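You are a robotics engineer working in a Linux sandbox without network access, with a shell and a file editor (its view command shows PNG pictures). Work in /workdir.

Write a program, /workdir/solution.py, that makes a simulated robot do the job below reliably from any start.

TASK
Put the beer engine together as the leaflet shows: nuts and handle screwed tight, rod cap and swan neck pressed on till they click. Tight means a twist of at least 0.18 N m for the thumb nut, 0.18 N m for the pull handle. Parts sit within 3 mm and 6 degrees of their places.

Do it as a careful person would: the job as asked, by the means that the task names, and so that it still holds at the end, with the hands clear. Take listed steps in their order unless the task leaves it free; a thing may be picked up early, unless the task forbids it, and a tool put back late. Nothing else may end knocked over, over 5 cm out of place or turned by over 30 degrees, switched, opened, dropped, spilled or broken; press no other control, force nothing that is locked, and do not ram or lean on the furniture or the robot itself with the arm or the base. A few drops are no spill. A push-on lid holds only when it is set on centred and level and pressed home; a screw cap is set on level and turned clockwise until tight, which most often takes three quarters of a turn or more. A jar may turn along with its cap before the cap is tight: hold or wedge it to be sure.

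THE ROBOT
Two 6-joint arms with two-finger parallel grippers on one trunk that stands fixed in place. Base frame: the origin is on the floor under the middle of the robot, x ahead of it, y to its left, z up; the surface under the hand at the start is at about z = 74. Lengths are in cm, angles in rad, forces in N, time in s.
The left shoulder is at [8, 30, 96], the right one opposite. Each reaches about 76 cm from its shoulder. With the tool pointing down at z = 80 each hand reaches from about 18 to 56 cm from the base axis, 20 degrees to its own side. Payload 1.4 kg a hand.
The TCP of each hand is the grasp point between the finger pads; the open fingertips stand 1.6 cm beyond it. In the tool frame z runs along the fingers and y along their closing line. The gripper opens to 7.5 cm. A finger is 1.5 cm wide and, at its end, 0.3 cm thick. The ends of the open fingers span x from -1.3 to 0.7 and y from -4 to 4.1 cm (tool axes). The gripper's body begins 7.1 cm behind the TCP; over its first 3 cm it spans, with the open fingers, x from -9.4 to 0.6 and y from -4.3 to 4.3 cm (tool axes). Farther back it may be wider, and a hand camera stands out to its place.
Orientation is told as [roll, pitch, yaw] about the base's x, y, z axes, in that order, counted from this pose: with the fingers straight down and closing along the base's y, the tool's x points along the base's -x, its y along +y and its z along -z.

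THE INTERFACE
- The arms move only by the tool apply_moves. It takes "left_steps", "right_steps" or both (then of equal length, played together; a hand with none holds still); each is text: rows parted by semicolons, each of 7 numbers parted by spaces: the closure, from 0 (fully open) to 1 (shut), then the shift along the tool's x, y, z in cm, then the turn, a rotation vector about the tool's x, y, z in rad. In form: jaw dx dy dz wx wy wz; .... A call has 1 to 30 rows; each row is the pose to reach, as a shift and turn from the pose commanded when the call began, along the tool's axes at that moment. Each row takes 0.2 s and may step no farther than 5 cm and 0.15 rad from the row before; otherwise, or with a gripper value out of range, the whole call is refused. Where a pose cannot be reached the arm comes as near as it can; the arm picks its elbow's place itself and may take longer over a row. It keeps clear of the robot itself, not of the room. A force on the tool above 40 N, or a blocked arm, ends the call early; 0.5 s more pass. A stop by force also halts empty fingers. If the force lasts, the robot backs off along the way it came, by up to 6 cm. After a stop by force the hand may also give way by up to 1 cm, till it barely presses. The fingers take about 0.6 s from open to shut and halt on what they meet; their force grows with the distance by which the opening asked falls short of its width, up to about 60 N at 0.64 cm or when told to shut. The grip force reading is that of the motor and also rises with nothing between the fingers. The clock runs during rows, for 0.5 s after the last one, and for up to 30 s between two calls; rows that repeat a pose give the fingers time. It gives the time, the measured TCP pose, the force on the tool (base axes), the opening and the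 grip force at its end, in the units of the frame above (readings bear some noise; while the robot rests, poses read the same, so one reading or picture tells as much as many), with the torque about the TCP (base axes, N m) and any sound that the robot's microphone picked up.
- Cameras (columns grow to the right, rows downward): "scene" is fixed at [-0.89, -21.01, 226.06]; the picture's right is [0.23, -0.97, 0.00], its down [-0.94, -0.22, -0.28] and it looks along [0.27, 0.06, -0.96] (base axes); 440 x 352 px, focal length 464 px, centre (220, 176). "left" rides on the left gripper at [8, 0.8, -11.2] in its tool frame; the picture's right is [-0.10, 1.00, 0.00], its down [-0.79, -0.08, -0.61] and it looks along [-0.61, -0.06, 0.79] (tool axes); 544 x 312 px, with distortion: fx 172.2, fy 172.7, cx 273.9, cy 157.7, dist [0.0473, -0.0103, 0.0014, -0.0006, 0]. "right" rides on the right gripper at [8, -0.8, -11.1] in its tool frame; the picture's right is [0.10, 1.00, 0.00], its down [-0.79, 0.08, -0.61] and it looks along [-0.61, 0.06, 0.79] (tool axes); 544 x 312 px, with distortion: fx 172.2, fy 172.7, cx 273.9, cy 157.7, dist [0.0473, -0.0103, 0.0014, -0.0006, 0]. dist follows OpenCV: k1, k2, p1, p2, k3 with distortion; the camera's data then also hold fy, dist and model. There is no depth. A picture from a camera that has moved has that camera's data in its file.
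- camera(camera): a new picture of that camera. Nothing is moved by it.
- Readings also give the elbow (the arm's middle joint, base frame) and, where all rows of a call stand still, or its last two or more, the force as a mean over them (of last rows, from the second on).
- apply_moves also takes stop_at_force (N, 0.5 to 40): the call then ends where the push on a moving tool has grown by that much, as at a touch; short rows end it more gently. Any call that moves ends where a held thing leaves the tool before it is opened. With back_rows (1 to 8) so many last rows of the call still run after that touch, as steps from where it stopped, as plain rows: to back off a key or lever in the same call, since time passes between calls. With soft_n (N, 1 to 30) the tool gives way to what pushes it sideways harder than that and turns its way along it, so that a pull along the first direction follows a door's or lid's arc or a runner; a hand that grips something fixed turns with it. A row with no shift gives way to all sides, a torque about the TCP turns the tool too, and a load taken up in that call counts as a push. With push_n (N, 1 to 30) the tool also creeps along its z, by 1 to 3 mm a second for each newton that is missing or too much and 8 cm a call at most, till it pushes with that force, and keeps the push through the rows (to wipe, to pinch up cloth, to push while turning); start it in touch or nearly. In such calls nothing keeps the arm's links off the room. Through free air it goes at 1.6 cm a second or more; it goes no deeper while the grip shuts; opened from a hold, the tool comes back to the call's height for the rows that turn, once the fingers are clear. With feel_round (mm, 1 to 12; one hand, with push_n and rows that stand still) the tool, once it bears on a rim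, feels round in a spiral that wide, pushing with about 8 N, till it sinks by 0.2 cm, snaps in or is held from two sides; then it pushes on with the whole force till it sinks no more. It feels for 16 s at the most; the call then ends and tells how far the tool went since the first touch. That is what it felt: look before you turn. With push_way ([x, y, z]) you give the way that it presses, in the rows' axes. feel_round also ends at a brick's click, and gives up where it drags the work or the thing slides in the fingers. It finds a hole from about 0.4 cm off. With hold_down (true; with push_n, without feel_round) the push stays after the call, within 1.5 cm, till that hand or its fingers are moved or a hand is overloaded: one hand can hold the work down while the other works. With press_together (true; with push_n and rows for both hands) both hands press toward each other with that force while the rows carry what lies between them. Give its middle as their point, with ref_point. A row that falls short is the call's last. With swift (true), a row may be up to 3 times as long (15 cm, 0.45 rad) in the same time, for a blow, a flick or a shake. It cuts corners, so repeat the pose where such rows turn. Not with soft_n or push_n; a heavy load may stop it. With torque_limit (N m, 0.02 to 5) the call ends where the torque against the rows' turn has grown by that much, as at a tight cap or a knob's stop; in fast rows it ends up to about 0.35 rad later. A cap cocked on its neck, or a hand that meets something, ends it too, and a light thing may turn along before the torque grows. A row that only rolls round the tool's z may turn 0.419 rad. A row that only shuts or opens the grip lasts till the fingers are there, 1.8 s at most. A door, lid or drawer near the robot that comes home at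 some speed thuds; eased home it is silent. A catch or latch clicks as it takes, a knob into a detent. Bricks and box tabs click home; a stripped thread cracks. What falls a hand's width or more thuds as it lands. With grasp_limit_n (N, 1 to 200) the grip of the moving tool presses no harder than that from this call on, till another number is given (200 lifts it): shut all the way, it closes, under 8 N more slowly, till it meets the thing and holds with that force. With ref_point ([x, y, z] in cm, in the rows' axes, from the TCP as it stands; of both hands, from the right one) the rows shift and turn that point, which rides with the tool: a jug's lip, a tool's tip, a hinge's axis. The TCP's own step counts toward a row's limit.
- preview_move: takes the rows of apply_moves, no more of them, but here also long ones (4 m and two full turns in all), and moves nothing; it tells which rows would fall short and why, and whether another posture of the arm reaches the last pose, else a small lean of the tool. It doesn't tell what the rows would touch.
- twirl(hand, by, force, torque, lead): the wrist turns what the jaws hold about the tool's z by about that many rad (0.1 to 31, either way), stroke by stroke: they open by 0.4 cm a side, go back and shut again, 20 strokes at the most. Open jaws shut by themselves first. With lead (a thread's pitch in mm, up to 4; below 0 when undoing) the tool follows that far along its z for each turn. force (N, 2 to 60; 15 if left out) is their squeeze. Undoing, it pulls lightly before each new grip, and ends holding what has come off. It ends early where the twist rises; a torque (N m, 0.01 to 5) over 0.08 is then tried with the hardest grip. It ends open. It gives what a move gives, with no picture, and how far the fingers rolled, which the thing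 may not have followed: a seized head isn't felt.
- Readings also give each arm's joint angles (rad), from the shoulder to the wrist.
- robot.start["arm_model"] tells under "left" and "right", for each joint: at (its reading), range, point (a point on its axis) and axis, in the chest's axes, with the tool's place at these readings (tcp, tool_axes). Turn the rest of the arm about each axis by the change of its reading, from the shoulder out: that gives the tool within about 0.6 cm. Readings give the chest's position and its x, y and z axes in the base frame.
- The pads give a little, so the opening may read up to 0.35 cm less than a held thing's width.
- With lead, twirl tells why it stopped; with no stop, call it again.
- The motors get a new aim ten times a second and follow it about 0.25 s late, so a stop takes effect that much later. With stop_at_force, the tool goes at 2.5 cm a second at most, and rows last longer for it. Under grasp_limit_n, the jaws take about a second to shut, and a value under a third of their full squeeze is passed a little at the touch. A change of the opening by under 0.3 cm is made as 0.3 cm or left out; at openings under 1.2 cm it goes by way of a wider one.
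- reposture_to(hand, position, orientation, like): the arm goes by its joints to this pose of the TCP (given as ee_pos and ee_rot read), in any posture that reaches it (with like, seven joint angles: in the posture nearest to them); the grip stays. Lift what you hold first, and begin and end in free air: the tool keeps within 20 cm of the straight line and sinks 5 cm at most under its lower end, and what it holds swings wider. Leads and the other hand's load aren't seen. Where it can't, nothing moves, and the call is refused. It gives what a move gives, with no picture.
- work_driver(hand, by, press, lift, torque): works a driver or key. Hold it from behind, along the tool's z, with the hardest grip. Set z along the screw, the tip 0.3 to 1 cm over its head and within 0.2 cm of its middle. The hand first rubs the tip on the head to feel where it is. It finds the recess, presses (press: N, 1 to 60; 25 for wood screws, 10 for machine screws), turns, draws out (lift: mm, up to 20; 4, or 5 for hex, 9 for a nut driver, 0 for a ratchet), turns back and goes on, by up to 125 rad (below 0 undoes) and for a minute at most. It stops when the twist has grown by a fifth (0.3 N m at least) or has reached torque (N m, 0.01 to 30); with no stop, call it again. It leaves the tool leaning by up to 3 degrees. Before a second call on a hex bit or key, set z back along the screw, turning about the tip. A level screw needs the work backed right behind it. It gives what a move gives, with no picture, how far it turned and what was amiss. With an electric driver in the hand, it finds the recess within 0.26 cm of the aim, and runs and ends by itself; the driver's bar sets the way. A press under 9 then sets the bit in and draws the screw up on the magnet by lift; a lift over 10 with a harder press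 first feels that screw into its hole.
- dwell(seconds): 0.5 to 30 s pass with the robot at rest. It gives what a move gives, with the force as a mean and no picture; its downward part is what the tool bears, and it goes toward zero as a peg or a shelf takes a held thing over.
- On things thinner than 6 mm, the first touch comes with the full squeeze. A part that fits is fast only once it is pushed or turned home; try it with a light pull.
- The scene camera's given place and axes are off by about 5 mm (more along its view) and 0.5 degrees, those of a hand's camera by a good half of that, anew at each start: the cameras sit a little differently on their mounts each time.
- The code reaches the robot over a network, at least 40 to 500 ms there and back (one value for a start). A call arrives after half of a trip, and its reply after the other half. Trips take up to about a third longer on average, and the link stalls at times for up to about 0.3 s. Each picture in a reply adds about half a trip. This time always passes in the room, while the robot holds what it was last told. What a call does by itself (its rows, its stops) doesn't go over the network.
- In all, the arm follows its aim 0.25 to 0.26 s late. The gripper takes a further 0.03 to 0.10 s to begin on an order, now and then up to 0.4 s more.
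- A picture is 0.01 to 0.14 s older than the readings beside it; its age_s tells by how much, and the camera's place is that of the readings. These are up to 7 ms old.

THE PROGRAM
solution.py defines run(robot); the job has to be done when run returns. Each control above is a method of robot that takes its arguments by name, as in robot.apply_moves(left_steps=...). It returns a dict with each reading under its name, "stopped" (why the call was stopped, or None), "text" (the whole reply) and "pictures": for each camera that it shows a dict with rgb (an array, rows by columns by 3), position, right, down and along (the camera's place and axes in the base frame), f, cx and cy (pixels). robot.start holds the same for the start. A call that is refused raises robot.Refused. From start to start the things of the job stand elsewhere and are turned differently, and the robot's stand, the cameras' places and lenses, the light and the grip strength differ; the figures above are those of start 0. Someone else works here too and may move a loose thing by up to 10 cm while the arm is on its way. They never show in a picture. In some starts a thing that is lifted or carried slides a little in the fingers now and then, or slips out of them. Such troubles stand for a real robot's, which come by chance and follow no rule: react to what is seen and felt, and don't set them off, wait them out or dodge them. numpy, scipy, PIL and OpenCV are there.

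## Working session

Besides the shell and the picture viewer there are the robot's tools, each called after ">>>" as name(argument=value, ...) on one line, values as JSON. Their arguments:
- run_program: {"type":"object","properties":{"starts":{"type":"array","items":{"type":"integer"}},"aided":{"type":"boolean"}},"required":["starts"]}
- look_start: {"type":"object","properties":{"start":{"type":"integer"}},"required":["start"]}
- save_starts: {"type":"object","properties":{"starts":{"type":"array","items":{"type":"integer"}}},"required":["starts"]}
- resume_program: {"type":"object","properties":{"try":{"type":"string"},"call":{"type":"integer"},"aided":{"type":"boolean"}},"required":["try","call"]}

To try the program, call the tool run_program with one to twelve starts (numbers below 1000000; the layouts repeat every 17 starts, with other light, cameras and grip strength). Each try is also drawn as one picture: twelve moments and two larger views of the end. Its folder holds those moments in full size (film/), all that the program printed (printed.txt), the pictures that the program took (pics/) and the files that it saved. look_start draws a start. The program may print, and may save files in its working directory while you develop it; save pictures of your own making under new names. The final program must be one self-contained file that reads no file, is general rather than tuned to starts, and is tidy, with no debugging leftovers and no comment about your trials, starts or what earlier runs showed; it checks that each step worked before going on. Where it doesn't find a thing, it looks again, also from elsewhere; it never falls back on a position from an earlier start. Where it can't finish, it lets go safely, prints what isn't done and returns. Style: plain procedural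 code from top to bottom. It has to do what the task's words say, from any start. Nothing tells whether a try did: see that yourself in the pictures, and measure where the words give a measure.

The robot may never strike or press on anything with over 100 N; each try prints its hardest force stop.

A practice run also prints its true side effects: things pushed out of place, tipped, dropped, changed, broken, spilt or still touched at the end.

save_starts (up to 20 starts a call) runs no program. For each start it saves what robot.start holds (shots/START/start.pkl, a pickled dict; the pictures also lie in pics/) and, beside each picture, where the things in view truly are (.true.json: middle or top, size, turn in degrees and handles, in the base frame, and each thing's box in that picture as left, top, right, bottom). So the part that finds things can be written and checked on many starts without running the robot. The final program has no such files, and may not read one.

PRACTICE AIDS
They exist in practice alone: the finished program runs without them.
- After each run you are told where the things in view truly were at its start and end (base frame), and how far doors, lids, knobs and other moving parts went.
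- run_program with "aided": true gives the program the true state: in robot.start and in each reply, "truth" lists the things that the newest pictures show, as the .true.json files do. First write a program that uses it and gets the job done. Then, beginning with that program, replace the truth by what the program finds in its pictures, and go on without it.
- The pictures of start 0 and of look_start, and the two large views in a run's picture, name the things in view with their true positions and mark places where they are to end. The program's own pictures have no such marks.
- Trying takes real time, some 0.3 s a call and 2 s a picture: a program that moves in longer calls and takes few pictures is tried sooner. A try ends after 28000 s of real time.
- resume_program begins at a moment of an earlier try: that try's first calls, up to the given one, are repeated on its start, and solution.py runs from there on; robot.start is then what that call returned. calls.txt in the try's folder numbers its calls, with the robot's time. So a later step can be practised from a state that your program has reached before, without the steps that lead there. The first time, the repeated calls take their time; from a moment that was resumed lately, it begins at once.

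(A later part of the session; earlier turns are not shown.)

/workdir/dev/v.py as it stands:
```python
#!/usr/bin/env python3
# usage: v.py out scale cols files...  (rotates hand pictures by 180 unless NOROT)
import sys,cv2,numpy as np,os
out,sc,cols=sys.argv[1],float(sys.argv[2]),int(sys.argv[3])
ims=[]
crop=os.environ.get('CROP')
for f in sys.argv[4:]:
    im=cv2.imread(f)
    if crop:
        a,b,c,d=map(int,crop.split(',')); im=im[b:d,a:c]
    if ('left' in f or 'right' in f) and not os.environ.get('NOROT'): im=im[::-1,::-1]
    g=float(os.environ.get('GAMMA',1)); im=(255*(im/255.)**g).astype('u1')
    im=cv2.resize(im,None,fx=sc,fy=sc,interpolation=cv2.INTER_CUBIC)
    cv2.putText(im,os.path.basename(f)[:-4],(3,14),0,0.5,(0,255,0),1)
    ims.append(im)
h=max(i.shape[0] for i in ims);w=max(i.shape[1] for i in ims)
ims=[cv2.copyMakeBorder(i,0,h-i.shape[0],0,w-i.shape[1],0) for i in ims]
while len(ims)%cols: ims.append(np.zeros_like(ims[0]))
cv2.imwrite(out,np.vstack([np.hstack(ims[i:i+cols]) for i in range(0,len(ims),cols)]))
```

```bash
cd /workdir && cat src/50_hand.py; sed -n 1,175p src/40_models.py
```

```text
# ---------------------------------------------------------------- the hands

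OPEN = 7.5
LOWEST = np.array([-2.0, -1.53, 0.42, -1.53, -1.53, -2.05])
HIGHEST = np.array([2.0, 2.05, 3.0, 1.53, 1.53, 2.05])
LIMBS = {1: [(0, 0, z, 4.2) for z in (9, 15, 21, 26)],
         2: [(-4, 0, 2, 4)] + [(-6, 0, z, 3.8) for z in (6, 11, 16, 20.5, 24.5)],
         3: [(0, 0, 3, 3.6), (0, 0, 7.4, 3.2), (-3.5, 0, 7.4, 3.3), (-7, 0, 7.4, 3.3)]}


def finger_section(z):
    """Front, back and thickness of a finger at this place along the tool's z."""
    levels = (-7, -5, -4, -2, -0.8, 1.55)
    return (np.interp(z, levels, (0.65, 0.65, 0.65, 0.65, 0.65, 0.47)),
            np.interp(z, levels, (-9.4, -5.5, -4.37, -3.1, -2.32, -0.59)),
            np.interp(z, levels, (2.3, 2.29, 1.86, 1.0, 0.61, 0.36)))


def finger_room(z):
    """Like finger_section, for the room that a finger needs, which is more than shows of it."""
    levels = (-6.3, -5.3, -4.7, -4, -3.25, -2.6, -1.6, 0.3, 1.55)
    return (np.interp(z, levels, (1.0, 1.0, 1.0, 0.9, 0.8, 0.8, 0.68, 0.65, 0.5)),
            np.interp(z, levels, (-9.4, -9.3, -7.8, -6.4, -5.2, -4.5, -3.5, -1.8, -0.7)),
            np.interp(z, levels, (2.5, 2.5, 2.45, 1.9, 1.7, 1.6, 0.85, 0.5, 0.36)))


def hand_balls(mount):
    """Balls that fill a hand, as x, y, z, radius and the side that they go to when the jaws open."""
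    rows, z = [], 1.4
    while z > -6.3:
        front, back, thick = finger_room(z)
        r = thick / 2
        spots = np.linspace(back + 1.15 * r, front - r, int((front - back - thick) / (1.4 * r)) + 2)
        rows += [(x, side * r, z, r, side) for x in spots for side in (-1, 1)]
        z -= 1.25 * r
    rows += [(x, y, -8.05, 1.85, 0) for x in np.linspace(-7.8, -0.7, 5) for y in np.linspace(-2.9, 2.9, 4)]
    rows += [(-4.4, 0, z, 3.3, 0) for z in (-12, -15, -18)]
    housing = carry(mount @ shift(z=-1.3), 1.3 * np.array(list(np.ndindex(2, 2, 2))) - 0.65)
    rows += [(*spot, 0.65, 0) for spot in housing]
    rows += [(*spot, 0.8, 0) for spot in np.linspace(housing.mean(0), (-2, 0, -13), 7)[1:5]]
    return np.array(rows)


def hand_solids(width, mount):
    solids = box(-9.4, 0.65, -4.4, 4.4, -6, -10, BLACK) + disc(3, -20, -10, BLACK, shift(-4.4))
    levels = (1.6, 0.8, 0, -1, -2, -3, -4, -5, -6)
    for side in (-1, 1):
        for z0, z1 in zip(levels, levels[1:]):
            front, back, thick = finger_section(z1)
            solids += box(back, front, side * width / 2, side * (width / 2 + thick), z0, z1, BLACK)
    camera = mount @ shift(z=-1.3)
    return solids + box(-1.1, 1.1, -1.1, 1.1, -1.1, 1.1, BLACK, camera) + pipe([camera[:3, 3], (-2, 0, -13)], 0.5, BLACK)


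def finger_shape(width):
    """The edges of the fingers that the hand's own camera sees."""
    marks = []
    for side in (-1, 1):
        outer = [(x, side * (width / 2 + thick), z) for x, thick, z in
                 ((0.47, 0.36, 1.55), (0.65, 0.61, -0.8), (0.65, 1.0, -2), (0.65, 2.29, -5))]
        inner = [(x, side * (width / 2 + thick), z) for x, thick, z in
                 ((-4.37, 0, -4), (-2.47, 0, -1), (-0.59, 0, 1.55), (0.47, 0, 1.55), (0.74, 0.22, -5))]
        marks += [line(a, b) for chain in (outer, inner) for a, b in zip(chain, chain[1:])]
        marks.append(line((-1.2, side * width / 2, -5.89), (0.4, side * width / 2, -5.89)))
    return shape([], marks, box(-1, 0, -1, 1, -14, -13, BLACK))


def jaw_balls(arm, width):
    """The hand's balls in the tool's frame, for one or many openings."""
    return arm.balls[:, :3] + np.multiply.outer(np.asarray(width) / 2, arm.balls[:, 4:] * EY)


def limb_balls(arm, q):
    frames = links(arm.side, q)
    centres = [carry(arm.stand @ frames[k], np.array(rows)[:, :3]) for k, rows in LIMBS.items()]
    return np.concatenate(centres, -2), np.array([row[3] for rows in LIMBS.values() for row in rows])


def pad_points(deepest):
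    """Points on a finger's inner face, from its tip back to this place along the tool's z."""
    return np.array([(x, 0, z) for z in np.arange(1.45, deepest, -0.12)
                     for x in np.arange(finger_section(z)[0] - 0.1, finger_section(z)[1] + 0.1, -0.12)])


def grips(kind, arm):
    """The ways to hold a kind of part: tool poses in the part's frame, widths and worth."""
    if arm.side in kind.grips:
        return kind.grips[arm.side]
    pad = pad_points(-2)
    tilts = spin(EY, -np.r_[-180:20:10, 20:70:5, 70:180:10] * DEG) @ pose(axes=DOWN)
    hands = (tilts[:, None] @ pose([(0.2, 0, -0.7), (0.1, 0, -1.15)])).reshape(-1, 4, 4)
    found = []
    for closing, width, worth, points in kind.sites:
        frames = pose(axes=[upright_to(sign * closing) for sign in (1, -1)]) @ SIDEWAYS
        if closing[2] == 0:
            frames = spin(EZ, np.arctan2(-closing[0], closing[1]) + np.array([0, np.pi]))
        frames = frames[:1] if len(kind.spins) > 2 else frames
        G = (pose(points)[:, None, None] @ frames[:, None] @ hands).reshape(-1, 4, 4)
        G = G[gaps(kind.shape, carry(G, jaw_balls(arm, width + 0.3)), arm.balls[:, 3], 0.2) > 0.03]
        errors = pose([(x, 0, z) for x, z in ((-0.2, 0), (0.2, 0), (0, 0.2), (0.2, 0.2), (-0.2, 0.2))])
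        fingers = carry(G[:, None] @ errors, jaw_balls(arm, width + 0.3)).reshape(-1, len(arm.balls), 3)
        safe = (gaps(kind.shape, fingers, arm.balls[:, 3], 0.2) > 0.03).reshape(len(G), len(errors))
        worth, hold = worth * 0.7 ** np.sum(~safe, 1), np.ones(len(G))
        for side in (-1, 1):
            spots = carry(G, pad + side * width / 2 * EY)
            touch = gaps(kind.shape, spots.reshape(-1, 1, 3), 0, 0.1).reshape(len(G), len(pad)) < 0.025
            count = touch.sum(1) + 1e-6
            spread = touch @ np.sum(pad ** 2, 1) / count - np.sum((touch @ pad / count[:, None]) ** 2, 1)
            hold = np.minimum(hold, (count > 5) * np.sqrt(np.sqrt(np.abs(spread)) / 0.45))
        found.append((G[hold > 0], np.full(np.sum(hold > 0), width), (worth * hold)[hold > 0]))
    kind.grips[arm.side] = [np.concatenate(column) for column in zip(*found)]
    return kind.grips[arm.side]


# ---------------------------------------------------------------- the things of the job

WHITE, RED, BLUE, GREEN, BRASS, BLACK, STEEL, GLASS, WOOD, MAROON, GREY, MOTLEY = range(12)
SIDEWAYS = spin(EX, 90 * DEG)
ROUND = spin(EZ, np.arange(72) * 5 * DEG)
POST, STUD, OUTLET, TRAY = 8.55, 4.33, -4.57, -11.35


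def loop(corners):
    return [line(a, b) for a, b in zip(corners, corners[1:] + corners[:1])]


def base_shape():
    post = shift(POST)
    solids = (box(-17.45, 12.48, -5.91, 5.91, 0, 2.07, MAROON) + disc(2.25, 2.07, 3.52, STEEL, bore=0.6)
              + box(-2.51, 2.51, -2.27, 2.27, 2.07, 2.93, BRASS, post)
              + box(-2.15, 2.15, -1.87, 1.87, 2.93, 13.4, BLACK, post)
              + box(-19.77, -17.45, -1.09, 1.09, 0, 0.2, BRASS) + box(12.48, 14.8, -1.09, 1.09, 0, 0.2, BRASS))
    marks = loop([(0, -5.96, 0.29), (6.5, -5.96, 0.29), (6.5, -5.96, 1.57), (0, -5.96, 1.57)])
    for side in (-1, 1):
        solids += disc(0.3, 2.07, 12.65, STEEL, shift(y=side * STUD))
        solids += box(-1.98, 1.98, side * 1.29, side * 1.98, 13.4, 15.91, BRASS, post)
        marks += [circle(0.49, shift(POST, side * y, 14.74) @ SIDEWAYS) for y in (1.29, 1.98)]
        for end in (-1, 1):
            corner = shift(TRAY + end * 5.15, side * 2.91)
            solids += box(0, end * 0.3, side * 0.3, -side * 1.37, 2.07, 2.69, BRASS, corner)
            solids += box(0, -end * 1.37, 0, side * 0.3, 2.07, 2.69, BRASS, corner)
    return shape(solids, marks)


def head_shape():
    solids = (box(-2.79, 2.79, -5.5, 5.5, 0.4, 1.5, BLACK) + box(-3.7, -2.79, -1.08, 1.08, 0.4, 1.5, BLACK)
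              + disc(2.25, 0, 0.4, BLACK, rims=(1, 0)) + disc(1.19, 0.42, 2.58, BRASS, shift(OUTLET), bore=0.6))
    holes = [circle(0.76, shift(z=1.5))] + [circle(0.36, shift(0, side * STUD, 1.5)) for side in (-1, 1)]
    return shape(solids, holes)


def rocker_shape():
    solids = (box(-2.15, 2.15, -1.2, 1.2, 0, 2.35, STEEL) + box(-9.75, -2.15, -0.98, 0.98, 0, 0.88, STEEL)
              + box(-0.73, 0.73, -0.73, 0.73, 2.35, 3.49, STEEL) + disc(0.27, 3.49, 5.13, STEEL))
    holes = [circle(0.46, shift(0, side * 1.2, 1.33) @ SIDEWAYS) for side in (-1, 1)]
    return shape(solids, holes + [circle(0.39, shift(-POST, 0, 0.88))])


def neck_shape():
    bow = [(3.26 * np.cos(a) - 3.26, 0, 12.82 + 3.26 * np.sin(a)) for a in np.linspace(0, np.pi, 11)]
    return shape(disc(0.84, 1.55, 3.42, STEEL) + pipe([(0, 0, 3.42)] + bow + [(-6.5, 0, 9.6)], 0.41, STEEL)
                 + disc(0.7, 8.25, 9.6, WHITE, shift(-6.5)) + disc(0.51, 0, 1.57, STEEL))


def clip_shape():
    rims = [circle(r, shift(0, y, 4.45) @ SIDEWAYS, 1.14) for r, y in ((3.46, -2.85), (3.46, -3.19), (3.2, -3.22))]
    square = loop([(-0.81, -0.81, 1.13), (0.81, -0.81, 1.13), (0.81, 0.81, 1.13), (-0.81, 0.81, 1.13)])
    oval = [s for z, r in ((3.75, 3.2), (4.45, 3.43), (5.15, 3.2))
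            for y0, y1, colour in ((2.85, 3.1, BRASS), (3.1, 3.19, GREEN))
            for s in disc(r, y0, y1, colour, shift(z=z) @ SIDEWAYS)]
    return shape(disc(1.5, 0, 1.13, BRASS) + box(-1, 1, -3.19, -1.1, 0, 1.13, BRASS), rims + square, oval)


def handle_shape():
    grip = [(1.13, 4.0), (1.09, 6.2), (1.46, 9.8), (1.82, 13.5), (1.41, 16.5)]
    knob = [(0.6, 17.45), (0.88, 18.15), (0.7, 18.7), (0.3, 19.0)]
    return shape(disc(1.48, 0, 2.05, BRASS, top=1.65) + disc(1.65, 2.05, 2.68, BRASS, top=1.18, rims=(0, 1))
                 + disc(1.18, 2.68, 4.0, BRASS, top=1.34, rims=(0, 1)) + lathe(grip, BLACK)
                 + disc(1.43, 16.5, 16.9, BRASS) + lathe(knob, BRASS))


def board_shape():
    rails = [s for x in (-8.2, -5) for s in box(x - 0.3, x + 0.3, -3.4, 3.4, 2, 2.78, WOOD)]
    return shape(box(-11, 11, -6, 6, 0, 2, WOOD) + rails + box(0, 3, 0.7, 1.5, 2, 2.37, WOOD))


def tipped(*angles):
    """The directions that point up in a round part that is tipped by these degrees."""
    return [np.array([np.sin(a * DEG), 0, np.cos(a * DEG)]) for a in angles]


def on_axis(*heights):
    return [(0, 0, z) for z in heights]


def resting(body, ups):
    """The poses in which a shape touches the ground with each of these directions pointing up."""
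    rests = pose(axes=[upright_to(up).T for up in ups])
    rests[:, 2, 3] = -carry(rests, outline(body, 1e3 * EY)[0])[..., 2].min(1)
    return rests


def model(body, sites, ups, spins=ROUND, squeeze=40, weight=0, rolls=()):
    """A kind of part.

    Sites are the places to grip it: closing line, width, worth and points. Ups are the directions
    that may point up when it lies on the table. Spins are the turns that leave it looking the same.
    Rolls are the widths of the grips in which it may turn about its own z.
    """
    sides = outline(body, 1e3 * EY)[0]
    return SimpleNamespace(shape=body, sites=sites, rests=resting(body, ups), spins=spins, squeeze=squeeze, weight=weight,
                           rolls=rolls, grips={}, middle=(sides.min(0) + sides.max(0)) / 2, span=np.ptp(sides, axis=0))


KINDS = {
    "sealing ring": model(
        shape(disc(2.9, 0, 0.5, RED, bore=2.37)),
        [(EY, 0.53, 1, [(0, y, z) for y in (-2.635, 2.635) for z in (0.55, 0.7, 0.85)])], tipped(0), squeeze=15),
    "inlet poppet": model(
        shape(disc(0.57, 0, 1.17, WHITE) + disc(1.4, 1.17, 1.52, WHITE) + disc(0.64, 1.52, 2.65, WHITE)),
        [(EY, 1.28, 1, on_axis(2.3, 2.55, 2.8)), (EY, 2.8, 0.4, on_axis(1.3, 1.6, 2)), (EY, 1.12, 0.8, on_axis(0, 0.4))],
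        tipped(0, 54, 90, 124, 180), squeeze=25),
    "pump cylinder": model(
        shape(disc(2.72, 0, 7.5, GLASS, bore=2.33)),
        [(EY, 5.44, 1, on_axis(1, 2.5, 4, 5, 6, 6.8))], tipped(0, 90), squeeze=25),
    "piston": model(
        shape(disc(2.25, 0, 1.77, WHITE) + disc(2.25, 1.77, 2.15, BLACK) + disc(2.25, 2.15, 2.5, WHITE)
              + disc(0.48, 2.5, 9.69, STEEL) + disc(0.33, 9.69, 12, STEEL)),
        [(EY, 0.96, 1, on_axis(4.5, 6, 7.5, 8.5)), (EY, 0.66, 0.7, on_axis(11.2))], tipped(0, 101, 90), squeeze=55),
    "cylinder head": model(
        head_shape(),
        [(EX, 5.58, 1, [(0, y, z) for y in (-4.2, -3.2, -2.4, 2.4, 3.2, 4.2) for z in (0.5, 0.9, 1.3)]),
         (EZ, 1.1, 0.6, [(x, y, 0.95) for x in (-2, 0, 2) for y in (-4.5, -3.3, 3.3, 4.5)])],
        [EZ, unit(np.array([-0.15, 0, -1])), -EX, EY, -EY], ROUND[:1], 55),
    "thumb nut": model(
        shape(disc(0.78, 0, 0.47, BRASS) + disc(1.3, 0.47, 1.58, BRASS, bore=0.28)),
        [(EY, 2.6, 1, on_axis(0.3, 0.7, 1.0, 1.3, 1.6))], tipped(0, 90, 180)),
    "gland bush": model(
        shape(disc(0.7, 0, 0.98, BLUE, bore=0.52) + disc(1.2, 0.98, 2.19, BLUE, bore=0.52)),
        [(EY, 2.4, 1, on_axis(0.8, 1.2, 1.6, 2.0))], tipped(0, 90, 180)),
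    "rocker arm": model(
        rocker_shape(),
        [(EX, 1.46, 0.8, on_axis(3.0, 3.5, 3.8)), (EX, 4.3, 1, on_axis(1.6, 2.0, 2.4)),
         (EY, 2.4, 1, on_axis(1.2, 1.8)), (EY, 1.96, 0.7, [(-3.8, 0, z) for z in (0.4, 1.0)]),
         (EZ, 0.88, 0.6, [(-3.8, y, 0.44) for y in (-0.3, 0.3)])],
        [EZ, EY, -EY], ROUND[:1], 55),
    "rod cap": model(
        shape(disc(0.92, 0, 1.45, RED) + disc(0.92, 1.45, 1.8, RED, top=0.36, rims=(0, 0))),
        [(EY, 1.84, 1, on_axis(0.4, 0.8, 1.1, 1.4))], tipped(0, 90, 160), squeeze=55),
    "pivot pin": model(
        shape(disc(0.39, 0, 4.35, STEEL) + disc(0.83, 4.35, 6.16, BRASS)),
        [(EY, 1.64, 1, on_axis(5.0, 5.4, 5.8)), (EY, 0.78, 0.4, on_axis(2.6))], tipped(90, 84, 180)),
    "drip catcher": model(
        shape(box(-5, 5, -2.8, 2.8, 0, 1.95, STEEL)),
        [(EY, 5.6, 1, [(x, 0, z) for x in (-3.5, -2, 0, 2, 3.5) for z in (1.3, 1.9)]),
         (EZ, 1.95, 0.6, [(x, y, 0.97) for x in (-3, 0, 3) for y in (-2, 2)])],
        [EZ, EY, -EY], ROUND[::36], 55),
    "swan neck": model(
        neck_shape(),  # Best gripped so that the hand's own camera sees which way the spout points.
        [(ROUND[a // 5, :3, 0], 0.82, worth * {0: 0.3, 15: 0.6, 30: 1}.get(a, 0.12), on_axis(z))
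         for a in range(0, 180, 15) for z, worth in ((6, 0.6), (8.5, 1), (11, 0.5))],
        [EY, -EY], ROUND[:1], 55, rolls=(0.82,)),
    "pump clip": model(
        clip_shape(),
        [(EY, 0.34, 1, [(x, -3.02, z) for x, z in ((0, 6.9), (-1.6, 6.3), (1.6, 6.3), (-2.2, 4.7), (2.2, 4.7))]),
         (EX, 6.86, 0.25, [(0, -1.7, z) for z in (2.9, 3.4, 3.9, 4.4)]), (EX, 3.0, 0.5, on_axis(0.6, 1.2))],
        [EZ, EY, unit(np.array([0, -0.85, -0.5]))], ROUND[:1], rolls=(3.0, 6.86)),
    "pull handle": model(
        handle_shape(), [(EY, 3.64, 1, on_axis(13.4)), (EY, 2.88, 0.6, on_axis(16.7)), (EY, 3.3, 0.6, on_axis(1.4))],
        tipped(0, 89), squeeze=55, weight=3.8),
}
FIRM = ("cylinder head", "thumb nut", "gland bush", "rocker arm", "rod cap", "pivot pin")
BASE = base_shape()
PEG_BOARD = board_shape()
PARTS_BLOCK = shape(box(-10, 10, -7.5, 7.5, 0, 2, WOOD))
SHEET = spin(EX, -27 * DEG)
# Other things: what shows of each, and the room that it takes. The leaflet is told by its foot against the table.
BYSTANDERS = [("leaflet", shape([], loop(list(carry(SHEET, [(-21, 0, 0), (21, 0, 0), (21, 0, 29.7), (-21, 0, 29.7)]))),
                                box(-21, 21, 0.1, 0.6, 0.8, 6, WHITE, SHEET) + box(-21, 21, -3, -0.8, 0.1, 0.3, GREY)),
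               shape([], unseen=box(-21.5, 21.5, -0.4, 1, -1, 30, MOTLEY, SHEET) + box(-18, 18, 4, 19, 0, 7, MOTLEY))),
              ("tin", shape(disc(3.6, 0, 10.2, RED)), shape(disc(3.9, 0, 10.5, MOTLEY)))]
# What each holder holds: the part, its pose on the holder, and how deep it is sunk in it.
HOLDERS = [("parts block", PARTS_BLOCK, [("swan neck", shift(6.15, 4, 0.25), 1.8)]),
           ("peg board", PEG_BOARD, [("sealing ring", shift(-6.5, 0, 2.78), 0), ("pull handle", shift(7.5, 2, 2.15), 1.4),
                                     ("pivot pin", shift(1.55, 1.85, 2.85) @ SIDEWAYS, 0)])]
LOOSE_PARTS = ("cylinder head", "drip catcher", "pump clip", "piston", "thumb nut", "thumb nut", "gland bush", "rod cap",
               "inlet poppet", "rocker arm", "pump cylinder")
```

```bash
cd /workdir && diff tmp/src_052/50_hand.py src/50_hand.py; cat tmp/v.py; cat tmp/cl.py; cat dev/lib.py; ls runs/054_start61; grep -n "^ *95[0-3]" runs/054_start57/calls.txt | cut -c1-300
```

```text
40,41c40,42
<     camera = mount[:3, 3] - 0.9 * mount[:3, 2]
<     rows += [(*camera, 1.5, 0)] + [(*(camera + s * ((-2, 0, -13) - camera)), 0.8, 0) for s in (0.25, 0.45, 0.65)]
---
>     housing = carry(mount @ shift(z=-1.3), 1.3 * np.array(list(np.ndindex(2, 2, 2))) - 0.65)
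>     rows += [(*spot, 0.65, 0) for spot in housing]
>     rows += [(*spot, 0.8, 0) for spot in np.linspace(housing.mean(0), (-2, 0, -13), 7)[1:5]]
52,53c53,54
<     camera = mount @ shift(z=-1.2)
<     return solids + box(-1.1, 1.1, -1.1, 1.1, -1, 1, BLACK, camera) + pipe([camera[:3, 3], (-2, 0, -13)], 0.5, BLACK)
---
>     camera = mount @ shift(z=-1.3)
>     return solids + box(-1.1, 1.1, -1.1, 1.1, -1.1, 1.1, BLACK, camera) + pipe([camera[:3, 3], (-2, 0, -13)], 0.5, BLACK)
import sys; sys.path.insert(0,'dev')
from lib import *
ims=[]
for pat in sys.argv[1:]:
    d=thaw(sorted(glob.glob('runs/'+pat))[0]); part,views=d['part'],d['views']
    for v in views:
        im=np.ascontiguousarray(cv2.resize(v.picture['rgb'][:,:,::-1],None,fx=1.5,fy=1.5,interpolation=cv2.INTER_CUBIC))
        hid,body=landmark(v)
        for (b,T,c),col in (((body,world.engine,hid),(0,255,255)),((part.shape,part.T,cover(v,part)),(0,255,0))):
            _,pts,_,_=seen_edges(v,b,T,c)
            for u in project(v,pts)*1.5+.25: cv2.circle(im,(int(u[0]),int(u[1])),0,col,-1)
        ims.append(im[::-1,::-1].copy())
mosaic(ims,2)
exec(open("/workdir/dev/lib.py").read())
for pat in sys.argv[1:]:
    d=thaw(sorted(glob.glob('runs/'+pat))[0]); part,v=d['part'],d['views'][0]; arm=v.arm
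    print(pat,'cam',v.T[:3,3],'tool',v.tool[:3,3],'q',angles(arm,v.tool),'slack',slack(arm,angles(arm,v.tool)))
    q=angles(arm,v.tool[None])
    for name,b,T in [('room',ROOM,np.eye(4)),('base',BASE,world.engine)]+[(t.name,t.shape,t.T) for t in world.things]:
        body=gather([(b,T)]); P=carry(v.tool,jaw_balls(arm,arm.width))
        g=np.array([gaps(body,p[None,None],r,5)[0] for p,r in zip(P,arm.balls[:,3])]); c,r=limb_balls(arm,q)
        g2=gaps(body,c,r,5)[0]
        if min(g.min(),g2)<2.5: print('  ',name,round(g.min(),2),arm.balls[g.argmin()],'limb',round(g2,2))
    print('  ',[(t['name'],t['centre'],t['yaw'],t['tilt']) for n in ('pump clip','peg board') for t in DEV.truth[n]])
# offline: src + hooks
import glob,pickle,json,time,sys
for f in sorted(glob.glob('/workdir/src/*.py')): exec(compile(open(f).read(),f,'exec'))
exec(open('/workdir/dev/hooks.py').read())
note=lambda *a: print(*a)
keep=lambda *a,**k: None
def mosaic(ims,cols,out='/workdir/tmp/a.png'):
    h=max(i.shape[0] for i in ims);w=max(i.shape[1] for i in ims)
    ims=[cv2.copyMakeBorder(i,0,h-i.shape[0],0,w-i.shape[1],0) for i in ims]
    while len(ims)%cols: ims.append(np.zeros_like(ims[0]))
    cv2.imwrite(out,np.vstack([np.hstack(ims[i:i+cols]) for i in range(0,len(ims),cols)]))
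calls.txt
ck
film
film.png
log.txt
moves.txt
pics
printed.txt
snaps
solution.py
950:950 1587.2 s apply_moves
951:951 1588.1 s apply_moves
952:952 1589.0 s apply_moves
953:953 1590.5 s apply_moves
```

```bash
cd /workdir && cat src/70_plan.py
```

```text
# ---------------------------------------------------------------- planning moves

ROOM = shape([], unseen=box(-40, 160, -160, 160, TABLE - 40, TABLE, WOOD) + box(-30, 17.2, -46, 46, TABLE, 90.5, BLACK)
             + box(-30, 9.2, -17.2, 17.2, 88, 140, BLACK))


def scenery(*without):
    """The (shape, pose) pairs of everything on the table but the given things and what the hands hold."""
    skipped = [id(thing) for thing in without + tuple(arm.load for arm in world.arms)]
    return [(BASE, world.engine)] + [(thing.shape, thing.T) for thing in world.things if id(thing) not in skipped]


def keep_out(arm, T=None):
    """The room round an arm that the robot does not let the other arm enter."""
    body = gather(arm_body(arm, T))
    body.size += 2.2
    return [(body, np.eye(4))]


def obstacles(*without, arm=None):
    """What a move has to keep clear of; with an arm given, the other arm counts too."""
    return gather([(ROOM, np.eye(4))] + scenery(*without) + (keep_out(other(arm)) if arm else []))


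def part_balls(body):
    """Balls, as x, y, z and radius, that cover a part."""
    thin = body.flanks[body.flanks[:, 6] < 1]
    rims = np.vstack([outline(body, eye)[0] for eye in 1e3 * np.eye(3)[:2]])
    rims = rims[np.unique(np.round(rims / 0.9), axis=0, return_index=True)[1]]
    return np.vstack([np.column_stack([rims, np.full(len(rims), 0.1)]), thin[::3][:, [0, 1, 2, 6]]])


def clearance(arm, q, width, body, load=None, most=2.5):
    """How far the arm stays from the solids at each set of true joint angles."""
    tool = tool_at(arm, q)
    least = gaps(body, carry(tool, jaw_balls(arm, width)), arm.balls[:, 3], most)
    least = np.minimum(least, gaps(body, *limb_balls(arm, q), most))
    if load:
        balls = part_balls(load.shape)
        least = np.minimum(least, gaps(body, carry(tool @ load.in_hand, balls[:, :3]), balls[:, 3], most))
    return least


def ease(arm, T, width, body, wanted=0.6):
    """From 0 to 1, how well the tool can stand at each of the poses."""
    q = angles(arm, T)
    free = slack(arm, q)
    good, out = np.flatnonzero(free > 0.02), np.zeros(len(T))
    if len(good):
        gap = clearance(arm, q[good], np.broadcast_to(width, len(T))[good], body, most=wanted)
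        out[good] = np.sqrt(np.minimum(free[good] / 0.25, 1) * np.clip((gap - 0.08) / (wanted - 0.08), 0, 1))
    return out


def pace(A, B):
    """The way between poses, with turns counted as the distance that the hand's body goes."""
    way = untwist(inverse(A) @ B)
    return np.maximum(length(way[..., :3]), 25 * length(way[..., 3:]))


def way_points(arm, start, goal, extra):
    """Joint angles of the start, the goal, and poses that a way between them might pass, the extra ones near both ends."""
    poses, chance = [start, goal], np.random.default_rng(extra)
    for end in (start, goal):
        inward = unit((arm.home[:3, 3] - (20, 0, 0) - end[:3, 3]) * (1, 1, 0))
        poses += [pose(up * EZ + back * inward) @ end for up in (0, 4, 9, 16, 24) for back in (0, 6, 14) if up + back]
        poses += [end @ shift(z=-back) for back in (3, 7, 13)]
        poses += [pose(far * unit(chance.normal(0.6 * EZ + 0.4 * inward, 0.6))) @ end @ pose(axes=turn(chance.normal(0, far / 100, 3)))
                  for far in np.geomspace(2, 16, extra)]
    ends = angles(arm, np.array([start, goal]))
    for middle in [*between(start, goal, chance.uniform(0, 1, 30)), *tool_at(arm, np.linspace(*ends, 15))]:
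        place = middle[:3, 3] + chance.uniform((-18, -12, 2), (2, 12, 28))
        poses.append(pose(place, turn(chance.normal(0, 0.2, 3)) @ middle[:3, :3]))
    return angles(arm, np.array(poses + [arm.home]))


def route(arm, goal, width, efforts=3):
    """Tool poses, one for each row, along a way to the goal that keeps as clear as it can; None if there is none."""
    q = angles(arm, goal[None])
    if slack(arm, q)[0] >= 0 and clearance(arm, q, width, gather(keep_out(other(arm))))[0] >= 1:
        for extra, least, caution in ((0, 1, 0.2), (30, 1, 0.06), (70, 0.5, 0.05))[:efforts]:
            rows = clear_way(arm, way_points(arm, now(arm), goal, extra), width, least, caution)
            if rows is not None:
                return rows


def setting_out(T, start, goal):
    """Which poses on a way are so near its start that the jaws have to stay as they are."""
    return pace(T, start) < min(9, 0.6 * pace(start, goal))


def clear_way(arm, q, width, least, caution):
    """The shortest clear way through the way points, as rows; None if none is found.

    The least gap is kept if the start and the goal allow, and it grows by the caution for each centimetre away from them.
    """
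    body, q = obstacles(arm=arm), np.vstack([q[:2], q[2:][slack(arm, q[2:]) > 0.02]])
    ends = tool_at(arm, q[:2])

    def room(q):
        T = tool_at(arm, q)
        widths = np.select([setting_out(T, *ends), setting_out(T, *ends[::-1])], [arm.width, width], max(arm.width, width))
        return clearance(arm, q, widths, body, arm.load)

    def needed(T):
        away = [np.maximum(pace(T, end) - 3, 0) for end in ends]
        return np.min([np.minimum(min(gap[k], least) - 0.15 + caution * away[k], 2) for k in (0, 1)], 0)

    gap = room(q)
    q = q[gap >= needed(tool_at(arm, q))]
    poses = tool_at(arm, q)
    far = pace(np.repeat(poses, len(q), 0), np.tile(poses, (len(q), 1, 1))).reshape(len(q), -1)
    cost, legs = far + 6, {}
    while len(legs) < 900:
        total, before = dijkstra(cost, indices=1, return_predecessors=True)
        if np.isinf(total[0]):
            break
        chain = [0]
        while chain[-1] != 1:
            chain.append(before[chain[-1]])
        for i, j in sorted(zip(chain, chain[1:]), key=lambda leg: min(leg) != np.argmin(gap[:2])):
            if (i, j) not in legs:
                passed = np.linspace(q[i], q[j], int(far[i, j] / 0.9) + 3)
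                legs[i, j] = tool_at(arm, passed), room(passed)
                if np.any(legs[i, j][1] < needed(legs[i, j][0])):
                    cost[i, j] = cost[j, i] = np.inf
                    break
        else:
            return np.concatenate([paced(*legs[leg], arm.load) for leg in zip(chain, chain[1:])])


def paced(poses, gap, loaded):
    """Picks rows from closely spaced poses, the shorter the nearer they come to things."""
    step = np.clip(1.2 + 1.3 * gap[1:], 1.2, 3.2 if loaded else 4.4)
    time = np.r_[0, np.cumsum(pace(poses[:-1], poses[1:]) / step + 1e-6)]
    n = int(time[-1]) + 1
    return poses[np.unique(np.searchsorted(time, np.arange(1, n + 1) / n * time[-1] - 1e-9))]


def follow(arm, rows, width=None):
    """Runs along a route, setting the opening if given, and comes to rest; tells whether the tool got to its end."""
    rows, arm.lag = np.array([now(arm), *rows, rows[-1]]), np.zeros(6)
    changed = np.cumsum(~setting_out(rows[:-1], rows[0], rows[-1])) > 0
    send(arm, rows[1:], jaws=None if width is None else np.where(changed, 1 - width / OPEN, arm.jaw))
    resync(arm)
    return pace(now(arm), rows[-1]) < 3


def travel(arm, goal, width=None):
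    """Takes the tool to a pose by a way that keeps clear, and sets the opening of an empty hand."""
    for _ in range(3):
        rows = route(arm, goal, arm.width if width is None else width)
        if rows is not None and follow(arm, rows, width):
            return
        park(other(arm))
    raise Trouble(f"no clear way for the {arm.side} arm")


def park(arm):
    """Takes an arm out of the way, high at its own side; tells whether it is there."""
    goal = pose((26, 39 * SIDE[arm.side], 106), turn(0.4 * SIDE[arm.side] * EZ) @ turn(-0.45 * EY) @ DOWN)
    if pace(now(arm), goal) < 3:
        return True
    rows = route(arm, goal, arm.width)
    return rows is not None and follow(arm, rows)


# ---------------------------------------------------------------- planning grips

def narrow(score, check):
    """Lowers each positive score to what the check gives for its index."""
    alive = np.flatnonzero(score > 0)
    for first in range(0, len(alive), 2000):
        some = alive[first:first + 2000]
        score[some] = np.minimum(score[some], check(some))


def stands(arm, part, places, G, widths, rise, wider, thin=1, step=None):
    """For each place of the part and each grip, how well the hand can hold it there and bring it there.

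    Rise is the shift by which the part leaves its place, and the jaws open by wider to let go. For a step, the hand
    should see the seat, leave room for the other to watch, be free to turn a threaded part, and press with a short lever
    on its weak wrist. Gives the scores, the tool poses and the shifts by which the open hand backs off, each for the part's
    best spin.
    """
    spins = part.kind.spins[::thin] if len(part.kind.spins) > 2 else part.kind.spins
    grid = (len(places), len(G), len(spins))
    tools = (places[:, None, None] @ spins @ G[:, None]).reshape(-1, 4, 4)
    place, grip, _ = np.unravel_index(np.arange(len(tools)), grid)
    shut, wide, around = widths[grip], np.minimum(widths[grip] + wider, OPEN), obstacles(part)
    corners = [(0, 0, 1.4), (-9, 4, -7), (-9, -4, -7), arm.mount[:3, 3], (0, 0, -16)]
    score = 1.0 * (carry(tools, corners)[..., 2].min(1) > TABLE)
    narrow(score, lambda i: ease(arm, tools[i], wide[i], around))
    score = np.minimum.accumulate([np.roll(score.reshape(grid), k, 2) for k in range(step.sweep if step else 1)]).mean(0).ravel()
    for share in np.linspace(1, 0, int(length(rise) / 1.5) + 1, endpoint=False):
        narrow(score, lambda i: ease(arm, pose(share * rise) @ tools[i], shut[i], around))

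    def backing(i, way):
        backed = pose(way[i]) @ tools[i]
        local = carry(inverse(places[place[i]]) @ backed, jaw_balls(arm, wide[i]))
        return ease(arm, backed, wide[i], around) * (gaps(part.shape, local, arm.balls[:, 3], 0.2) > 0.12)

    backs = np.stack([-3.5 * tools[:, :3, 2], 3.5 * unit(EZ - 0.4 * tools[:, :3, 2])])
    ways = np.stack([score, 0.95 * score])
    for scores, back in zip(ways, backs):
        for share in (1, 0.25, 0.6):
            narrow(scores, lambda i: backing(i, share * back))
    roomy = 1.05 * ways.max(0)
    narrow(roomy, lambda i: roomy[i] * (0.95 + 0.05 * np.clip(slack(arm, angles(arm, tools[i])), 0, 1)))
    loose = [(thing.shape, thing.T) for thing in world.things if thing.kind and not thing.placed and thing is not part]
    if loose:
        narrow(roomy, lambda i: roomy[i] * (0.6 + 0.2 * clearance(arm, angles(arm, tools[i]), wide[i], gather(loose), most=2)))
    if step:
        _, down, depth = (inverse(tools @ arm.mount) @ places[0])[:, :3, 3].T
        roomy /= np.maximum(np.arctan2(-down, depth) / 0.7, 1) ** 2
        roomy *= 1 - 0.8 * np.maximum(SIDE[arm.side] * tools[:, 1, 2], 0) ** 2
    if step and (step.pressed or step.tight) and rise[2] > 1:
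        narrow(roomy, lambda i: roomy[i] / np.maximum(100 * length(wind_up(arm, angles(arm, tools[i]), EZ)), 0.6) ** 2)
    best = roomy.reshape(grid).argmax(2) + grid[2] * np.arange(grid[0] * grid[1]).reshape(grid[:2])
    return roomy[best], tools[best], backs[ways.argmax(0)[best], best]


def seat_stands(arm, part, step, G, widths):
    """Like stands, for each way in which the part may lean as it comes to its seat."""
    seats = world.engine @ step.seat @ step.leans
    score, tools, backs = (np.concatenate(column) for column in zip(*(
        stands(arm, part, seat[None], G, widths, (step.entries[0] + 1.5) * way_out(step), step.wider, 1, step)
        for seat in seats)))
    askew = length(untwist((step.leans[:, None] @ part.kind.spins).reshape(-1, 4, 4))[:, 3:]).reshape(len(seats), -1)
    return score * (1 - askew.min(1, keepdims=True) / (25 * DEG)), tools, backs


def way_out(step):
    return (world.engine @ step.seat)[:3, 2]


def free_spots(part):
    """Places on the table, left, middle and right, with the most room for putting a part down."""
    body, spots = gather(scenery(part)), []
    for y in (24, 0, -24):
        grid = np.array([(x, y + dy, TABLE + 1.5) for x in range(31, 50, 2) for dy in range(-12, 13, 2)])
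        room = gaps(body, grid[:, None], 0, 12) - length(part.kind.span[:2]) / 2
        best = np.argmax(np.minimum(room, 5) - 0.08 * length(grid[:, :2] - (39, y)))
        if room[best] > 1:
            spots.append((*grid[best, :2], TABLE))
    return spots


def table_places(part, rests):
    """The poses in which a part may be put down, and how steady each is."""
    kind, places, steady = part.kind, [], []
    for spot in free_spots(part):
        for number, rest in enumerate(rests):
            upright = len(kind.spins) > 2 and abs(rest[2, 2]) > 0.99
            for yaw in ROUND[::72 if upright else 4]:
                places.append(pose(spot) @ yaw @ pose(-(rest @ pose(kind.middle))[:3, 3] * (1, 1, 0)) @ rest)
                steady.append(0.5 if number else 1)
    if not places:
        raise Trouble(f"no room to put the {part.name} down")
    return np.array(places), np.array(steady)[:, None]


def best_move(part, step, swivel):
    """The next move of a part toward its seat: straight there, or to a spot where it can be gripped anew.

    The hand comes to the part askew by the swivel, and the part turns into line as the jaws shut.
    """
    options, values = [], {}
    for arm in world.arms:
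        G, widths, worth = grips(part.kind, arm)
        for failed in part.failures:
            worth = worth * (1 - 0.6 * (failed.arm is arm) * np.exp(-(pace(G, failed.G) / 6) ** 2))
        askew = inverse(part.T) @ turned(part.T @ G, pose((part.T @ G @ shift(z=0.7))[:, :3, 3]), swivel)
        take = [column[0] for column in stands(arm, part, part.T[None], askew, widths, part.lift, 1.4)]
        outward = pose(1.5 * unit((part.T - arm.home)[:3, 3] + 24 * EX) * (1, 1, 0))
        take[0] *= np.where(slack(arm, angles(arm, outward @ pose(part.lift) @ take[1])) > 0, 1, 0.4) * (1 - 1.5 * abs(swivel))
        score, tools, backs = seat_stands(arm, part, step, G, widths)
        values[arm.side] = take, (score * worth).max(0), worth
        score = score * worth * take[0]
        best = np.unravel_index(score.argmax(), score.shape)
        options.append((score[best], arm, best[1], tools[best], backs[best], True))
    ideal = max(seated.max() for _, seated, _ in values.values())
    if max(option[0] for option in options) < 0.35 * ideal:
        options += detours(part, values)
    score, arm, grip, tool, back, final = max(options, key=lambda option: option[0])
    take, (G, widths, _) = values[arm.side][0], grips(part.kind, arm)
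    return SimpleNamespace(arm=arm, width=widths[grip], take=take[1][grip], approach=take[2][grip], easy=take[0][grip] > 0.5,
                           place=tool @ inverse(G[grip]), G=G[grip], back=back, final=final, score=score)


def plan_move(part, step):
    """The best next move of a part. One that is hard to get at and lies loose may be taken askew."""
    moves = [best_move(part, step, 0)]
    for swivel in (0.15, 0.27, 0.38):
        if not any(move.easy for move in moves) and len(part.kind.spins) <= 2 and length(part.lift) < 2.6:
            moves += [best_move(part, step, swivel), best_move(part, step, -swivel)]
    move = max(moves, key=lambda move: move.score)
    if move.score <= 0:
        raise Trouble(f"no grip brings the {part.name} to its place")
    return move


def detours(part, values):
    """For each arm, the best move to a spot on the table from where one or two more moves reach the seat."""
    (places, steady), tables = table_places(part, part.kind.rests), []
    for arm in world.arms:
        (take, seated, worth), (G, widths, _) = values[arm.side], grips(part.kind, arm)
        chosen = [np.argsort(-score)[:80] for score in (take[0] * worth, seated)]
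        chosen += [np.random.default_rng(2).permutation(np.flatnonzero(fair))[:70] for fair in (worth > 0.5, seated > 0.1)]
        chosen = np.unique(np.concatenate(chosen))
        score, tools, backs = stands(arm, part, places, G[chosen], widths[chosen], 2.5 * EZ, 1.2, 3)
        tables.append((arm, chosen, score * steady, tools, backs))
    onward = np.max([(score * values[arm.side][1][chosen]).max(1) for arm, chosen, score, _, _ in tables], 0)
    further = [(score * (score * onward[:, None]).max(0) * values[arm.side][2][chosen]).max(1)
               for arm, chosen, score, _, _ in tables]
    onward, options = np.maximum(onward, 0.4 * np.max(further, 0)), []
    for arm, chosen, score, tools, backs in tables:
        take, _, worth = values[arm.side]
        total = 0.5 * score * onward[:, None] * np.sqrt(take[0] * worth)[chosen]
        best = np.unravel_index(total.argmax(), total.shape)
        options.append((total[best], arm, chosen[best[1]], tools[best], backs[best], False))
    return options


# ---------------------------------------------------------------- planning looks

def viewpoints(arm, focus, ranges, heights, body, rolls=(0,)):
    """Tool poses that keep clear and show the focus beside the fingers, and the camera's places in them."""
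    around, up, far, aside, below, roll = (a.ravel() for a in np.meshgrid(
        np.arange(-120, 121, 12) * DEG, np.array(heights) * DEG, ranges, np.array([-40, -20, 0, 20, 40]) * DEG,
        np.array([12, 28]) * DEG, np.array(rolls) * DEG))
    eyes = focus - far[:, None] * np.stack([np.cos(around) * np.cos(up), np.sin(around) * np.cos(up), -np.sin(up)], 1)
    tools = spin(EZ, around + aside) @ spin(EY, up - below - 53 * DEG) @ pose(axes=DOWN) @ spin(EZ, roll)
    tools[:, :3, 3] = eyes - tools[:, :3, :3] @ arm.mount[:3, 3]
    u, v, depth = carry(inverse(tools @ arm.mount), [focus])[:, 0].T
    q = angles(arm, tools)
    good = np.flatnonzero((np.abs(u) < 1.05 * depth) & (v > -0.65 * depth) & (v < -0.1 * depth) & (slack(arm, q) > 0.08))
    good = good[clearance(arm, q[good], OPEN, body, most=2.5) >= 2.4] if len(good) else good
    return tools[good], eyes[good]


def opaque(placed):
    """The solids of (shape, pose) pairs that cannot be seen through."""
    body = gather(placed)
    return subset(body, body.colour != GLASS)


def cover(view, *without):
    """The solids that may hide things in a view."""
    loads = [(arm.load.shape, now(arm) @ arm.load.in_hand) for arm in world.arms
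             if arm.load and not any(arm.load is thing for thing in without)]
    return opaque(view.hands + loads + scenery(*without)[any(thing is BASE for thing in without):])


def landmark(view, *without):
    """The base and the parts that sit firm on it, as the solids that may hide them in a view and as one shape."""
    parts = [thing for thing in world.things if thing.placed and thing.name in FIRM and not any(thing is w for w in without)]
    return cover(view, BASE, *parts), merge([(BASE, np.eye(4))] + [(p.shape, inverse(world.engine) @ p.T) for p in parts])


def in_picture(arm, tools, points):
    """For each tool pose, which of the points the hand's camera shows beside the fingers."""
    u, v, depth = np.moveaxis(carry(inverse(tools @ arm.mount), points), -1, 0)
    return (np.abs(u) < 1.4 * depth) & (v > -0.8 * depth) & (v < 0.05 * depth)


def post_watcher(arm, part, places, worker_poses):
    """Takes an arm to where its camera sees the foot of a part, at each of its places, from the working hand's side."""
    worker = other(arm)
    working = [solid for tool in worker_poses for solid in keep_out(worker, tool)] + [(part.shape, T) for T in places]
    edges = part.shape.edges[:, :3]
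    foot = edges[(edges[:, 2] < edges[:, 2].min() + 2.6) | (length(edges[:, :2]) > 5)]
    points = carry(places, foot[::len(foot) // 40 + 1])
    focus = points.mean((0, 1))
    tools, eyes = viewpoints(arm, focus, (15, 19, 24, 30, 37, 44, 52), (8, 20, 33, 48),
                             gather([(obstacles(part), np.eye(4))] + working))
    eyes, index = np.unique(eyes.round(3), axis=0, return_inverse=True)
    worth = (0.1 + length(np.cross(unit(focus - eyes), unit(focus - (worker_poses[0] @ worker.mount)[:3, 3]))) ** 2)
    for spots, tool in zip(points, worker_poses):
        hiding = opaque(scenery(part) + arm_body(worker, tool))
        worth *= np.array([0.1 + np.mean(first_hits(hiding, eye, spots).min(0) > 0.97) for eye in eyes]) ** 2
    worth = (worth / length(focus - eyes))[index.ravel()] * (1 - 0.002 * np.minimum(pace(tools, now(arm)), 100))
    worth *= in_picture(arm, tools, points.reshape(-1, 3)).mean(1) ** 2
    worth *= 0.05 + np.minimum(in_picture(arm, tools, carry(world.engine, BASE.edges[::20, :3])).mean(1), 0.6)
    for best in np.argsort(-worth)[:30:6]:
        rows = route(arm, tools[best], OPEN, 2)
        if rows is not None and follow(arm, rows, OPEN):
            return
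    raise Trouble(f"no view of the {part.name} from the side")
```

```bash
cd /workdir && export OMP_NUM_THREADS=1; python3 tmp/cl.py '054_start61/ck/0921_v_measure*' '054_start61/ck/0996_v_measure*' '054_start61/ck/1002_v_measure*' '054_start57/ck/0886_v_measure*' '054_start57/ck/0922_v_measure*' '054_start57/ck/0954_v_load*' | cut -c1-250; python3 tmp/v.py '054_start61/ck/0921_v_measure*' '054_start61/ck/1002_v_measure*'
```

```text
054_start61/ck/0921_v_measure* cam [57.26 27.75 81.67] tool [56.77 14.66 79.1 ] q [-0.14  1.09  1.01  0.82 -0.74  1.38] slack 0.26948734834147314
   base 1.33 [ 0.33 -0.19  1.4   0.19 -1.  ] limb 5.0
   drip catcher -0.06 [-0.62  0.19  1.4   0.19  1.  ] limb 5.0
   [('pump clip', [31.0, -40.0, 78.2], -123.0, 0), ('peg board', [50.2, -25.3, 75.7], -89.0, 0)]
054_start61/ck/0996_v_measure* cam [57.65 28.08 75.88] tool [56.84 15.23 79.39] q [-0.01  1.28  0.84  0.95 -1.24  1.53] slack 0.19488794174233387
   room -0.23 [  9.75   0.31 -12.31   0.65   0.  ] limb 4.58
   base 2.25 [ 0.33 -0.19  1.4   0.19 -1.  ] limb 5.0
   drip catcher -0.05 [ 0.33 -0.19  1.4   0.19 -1.  ] limb 5.0
   [('pump clip', [31.0, -40.0, 78.2], -123.0, 0), ('peg board', [50.2, -25.3, 75.7], -89.0, 0)]
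054_start61/ck/1002_v_measure* cam [57.68 28.09 75.9 ] tool [56.8  15.29 79.58] q [-0.01  1.29  0.83  0.97 -1.25  1.55] slack 0.18964315248285604
   room -0.24 [  9.75   0.31 -12.31   0.65   0.  ] limb 4.87
   base 2.47 [ 0.33 -0.19  1.4   0.19 -1.  ] limb 5.0
   drip catcher -0.05 [ 0.33 -0.19  1.4   0.19 -1.  ] limb 5.0
   [('pump clip', [31.0, -40.0, 78.2], -123.0, 0), ('peg board', [50.2, -25.3, 75.7], -89.0, 0)]
054_start57/ck/0886_v_measure* cam [57.65 32.38 81.01] tool [57.08 18.79 78.79] q [-0.04  1.07  1.07  0.89 -0.79  1.54] slack 0.29272258778884075
   base 1.07 [ 0.33 -0.19  1.4   0.19 -1.  ] limb 5.0
   swan neck 2.28 [  8.69   0.15 -13.13   0.65   0.  ] limb 5.0
   drip catcher -0.08 [-0.62  0.19  1.4   0.19  1.  ] limb 5.0
   [('pump clip', [29.8, -21.8, 78.2], 9.0, 0), ('peg board', [56.2, -24.6, 75.7], -55.0, 0)]
054_start57/ck/0922_v_measure* cam [57.79 32.67 78.73] tool [57.16 18.91 78.5 ] q [-0.    1.16  0.95  1.01 -0.94  1.58] slack 0.23741675010972924
   base 1.03 [ 0.33 -0.19  1.4   0.19 -1.  ] limb 5.0
   parts block 1.4 [  9.71   0.25 -12.33   0.65   0.  ] limb 5.0
   swan neck 1.97 [  9.71   0.25 -12.33   0.65   0.  ] limb 4.38
   drip catcher -0.06 [-0.62  0.19  1.4   0.19  1.  ] limb 5.0
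   [('pump clip', [29.8, -21.8, 78.2], 9.0, 0), ('peg board', [56.2, -24.6, 75.7], -55.0, 0)]
054_start57/ck/0954_v_load* cam [37.38 13.74 75.17] tool [40.    0.28 76.47] q [-0.52  0.71  2.24 -0.68 -0.68  0.5 ] slack 0.757971347466512
   room -0.37 [  9.71   0.25 -12.33   0.65   0.  ] limb 4.96
   drip catcher -0.06 [-0.62  0.19  1.4   0.19  1.  ] limb 5.0
   [('pump clip', [29.8, -21.8, 78.2], 9.0, 0), ('peg board', [56.2, -24.6, 75.7], -55.0, 0)]
```

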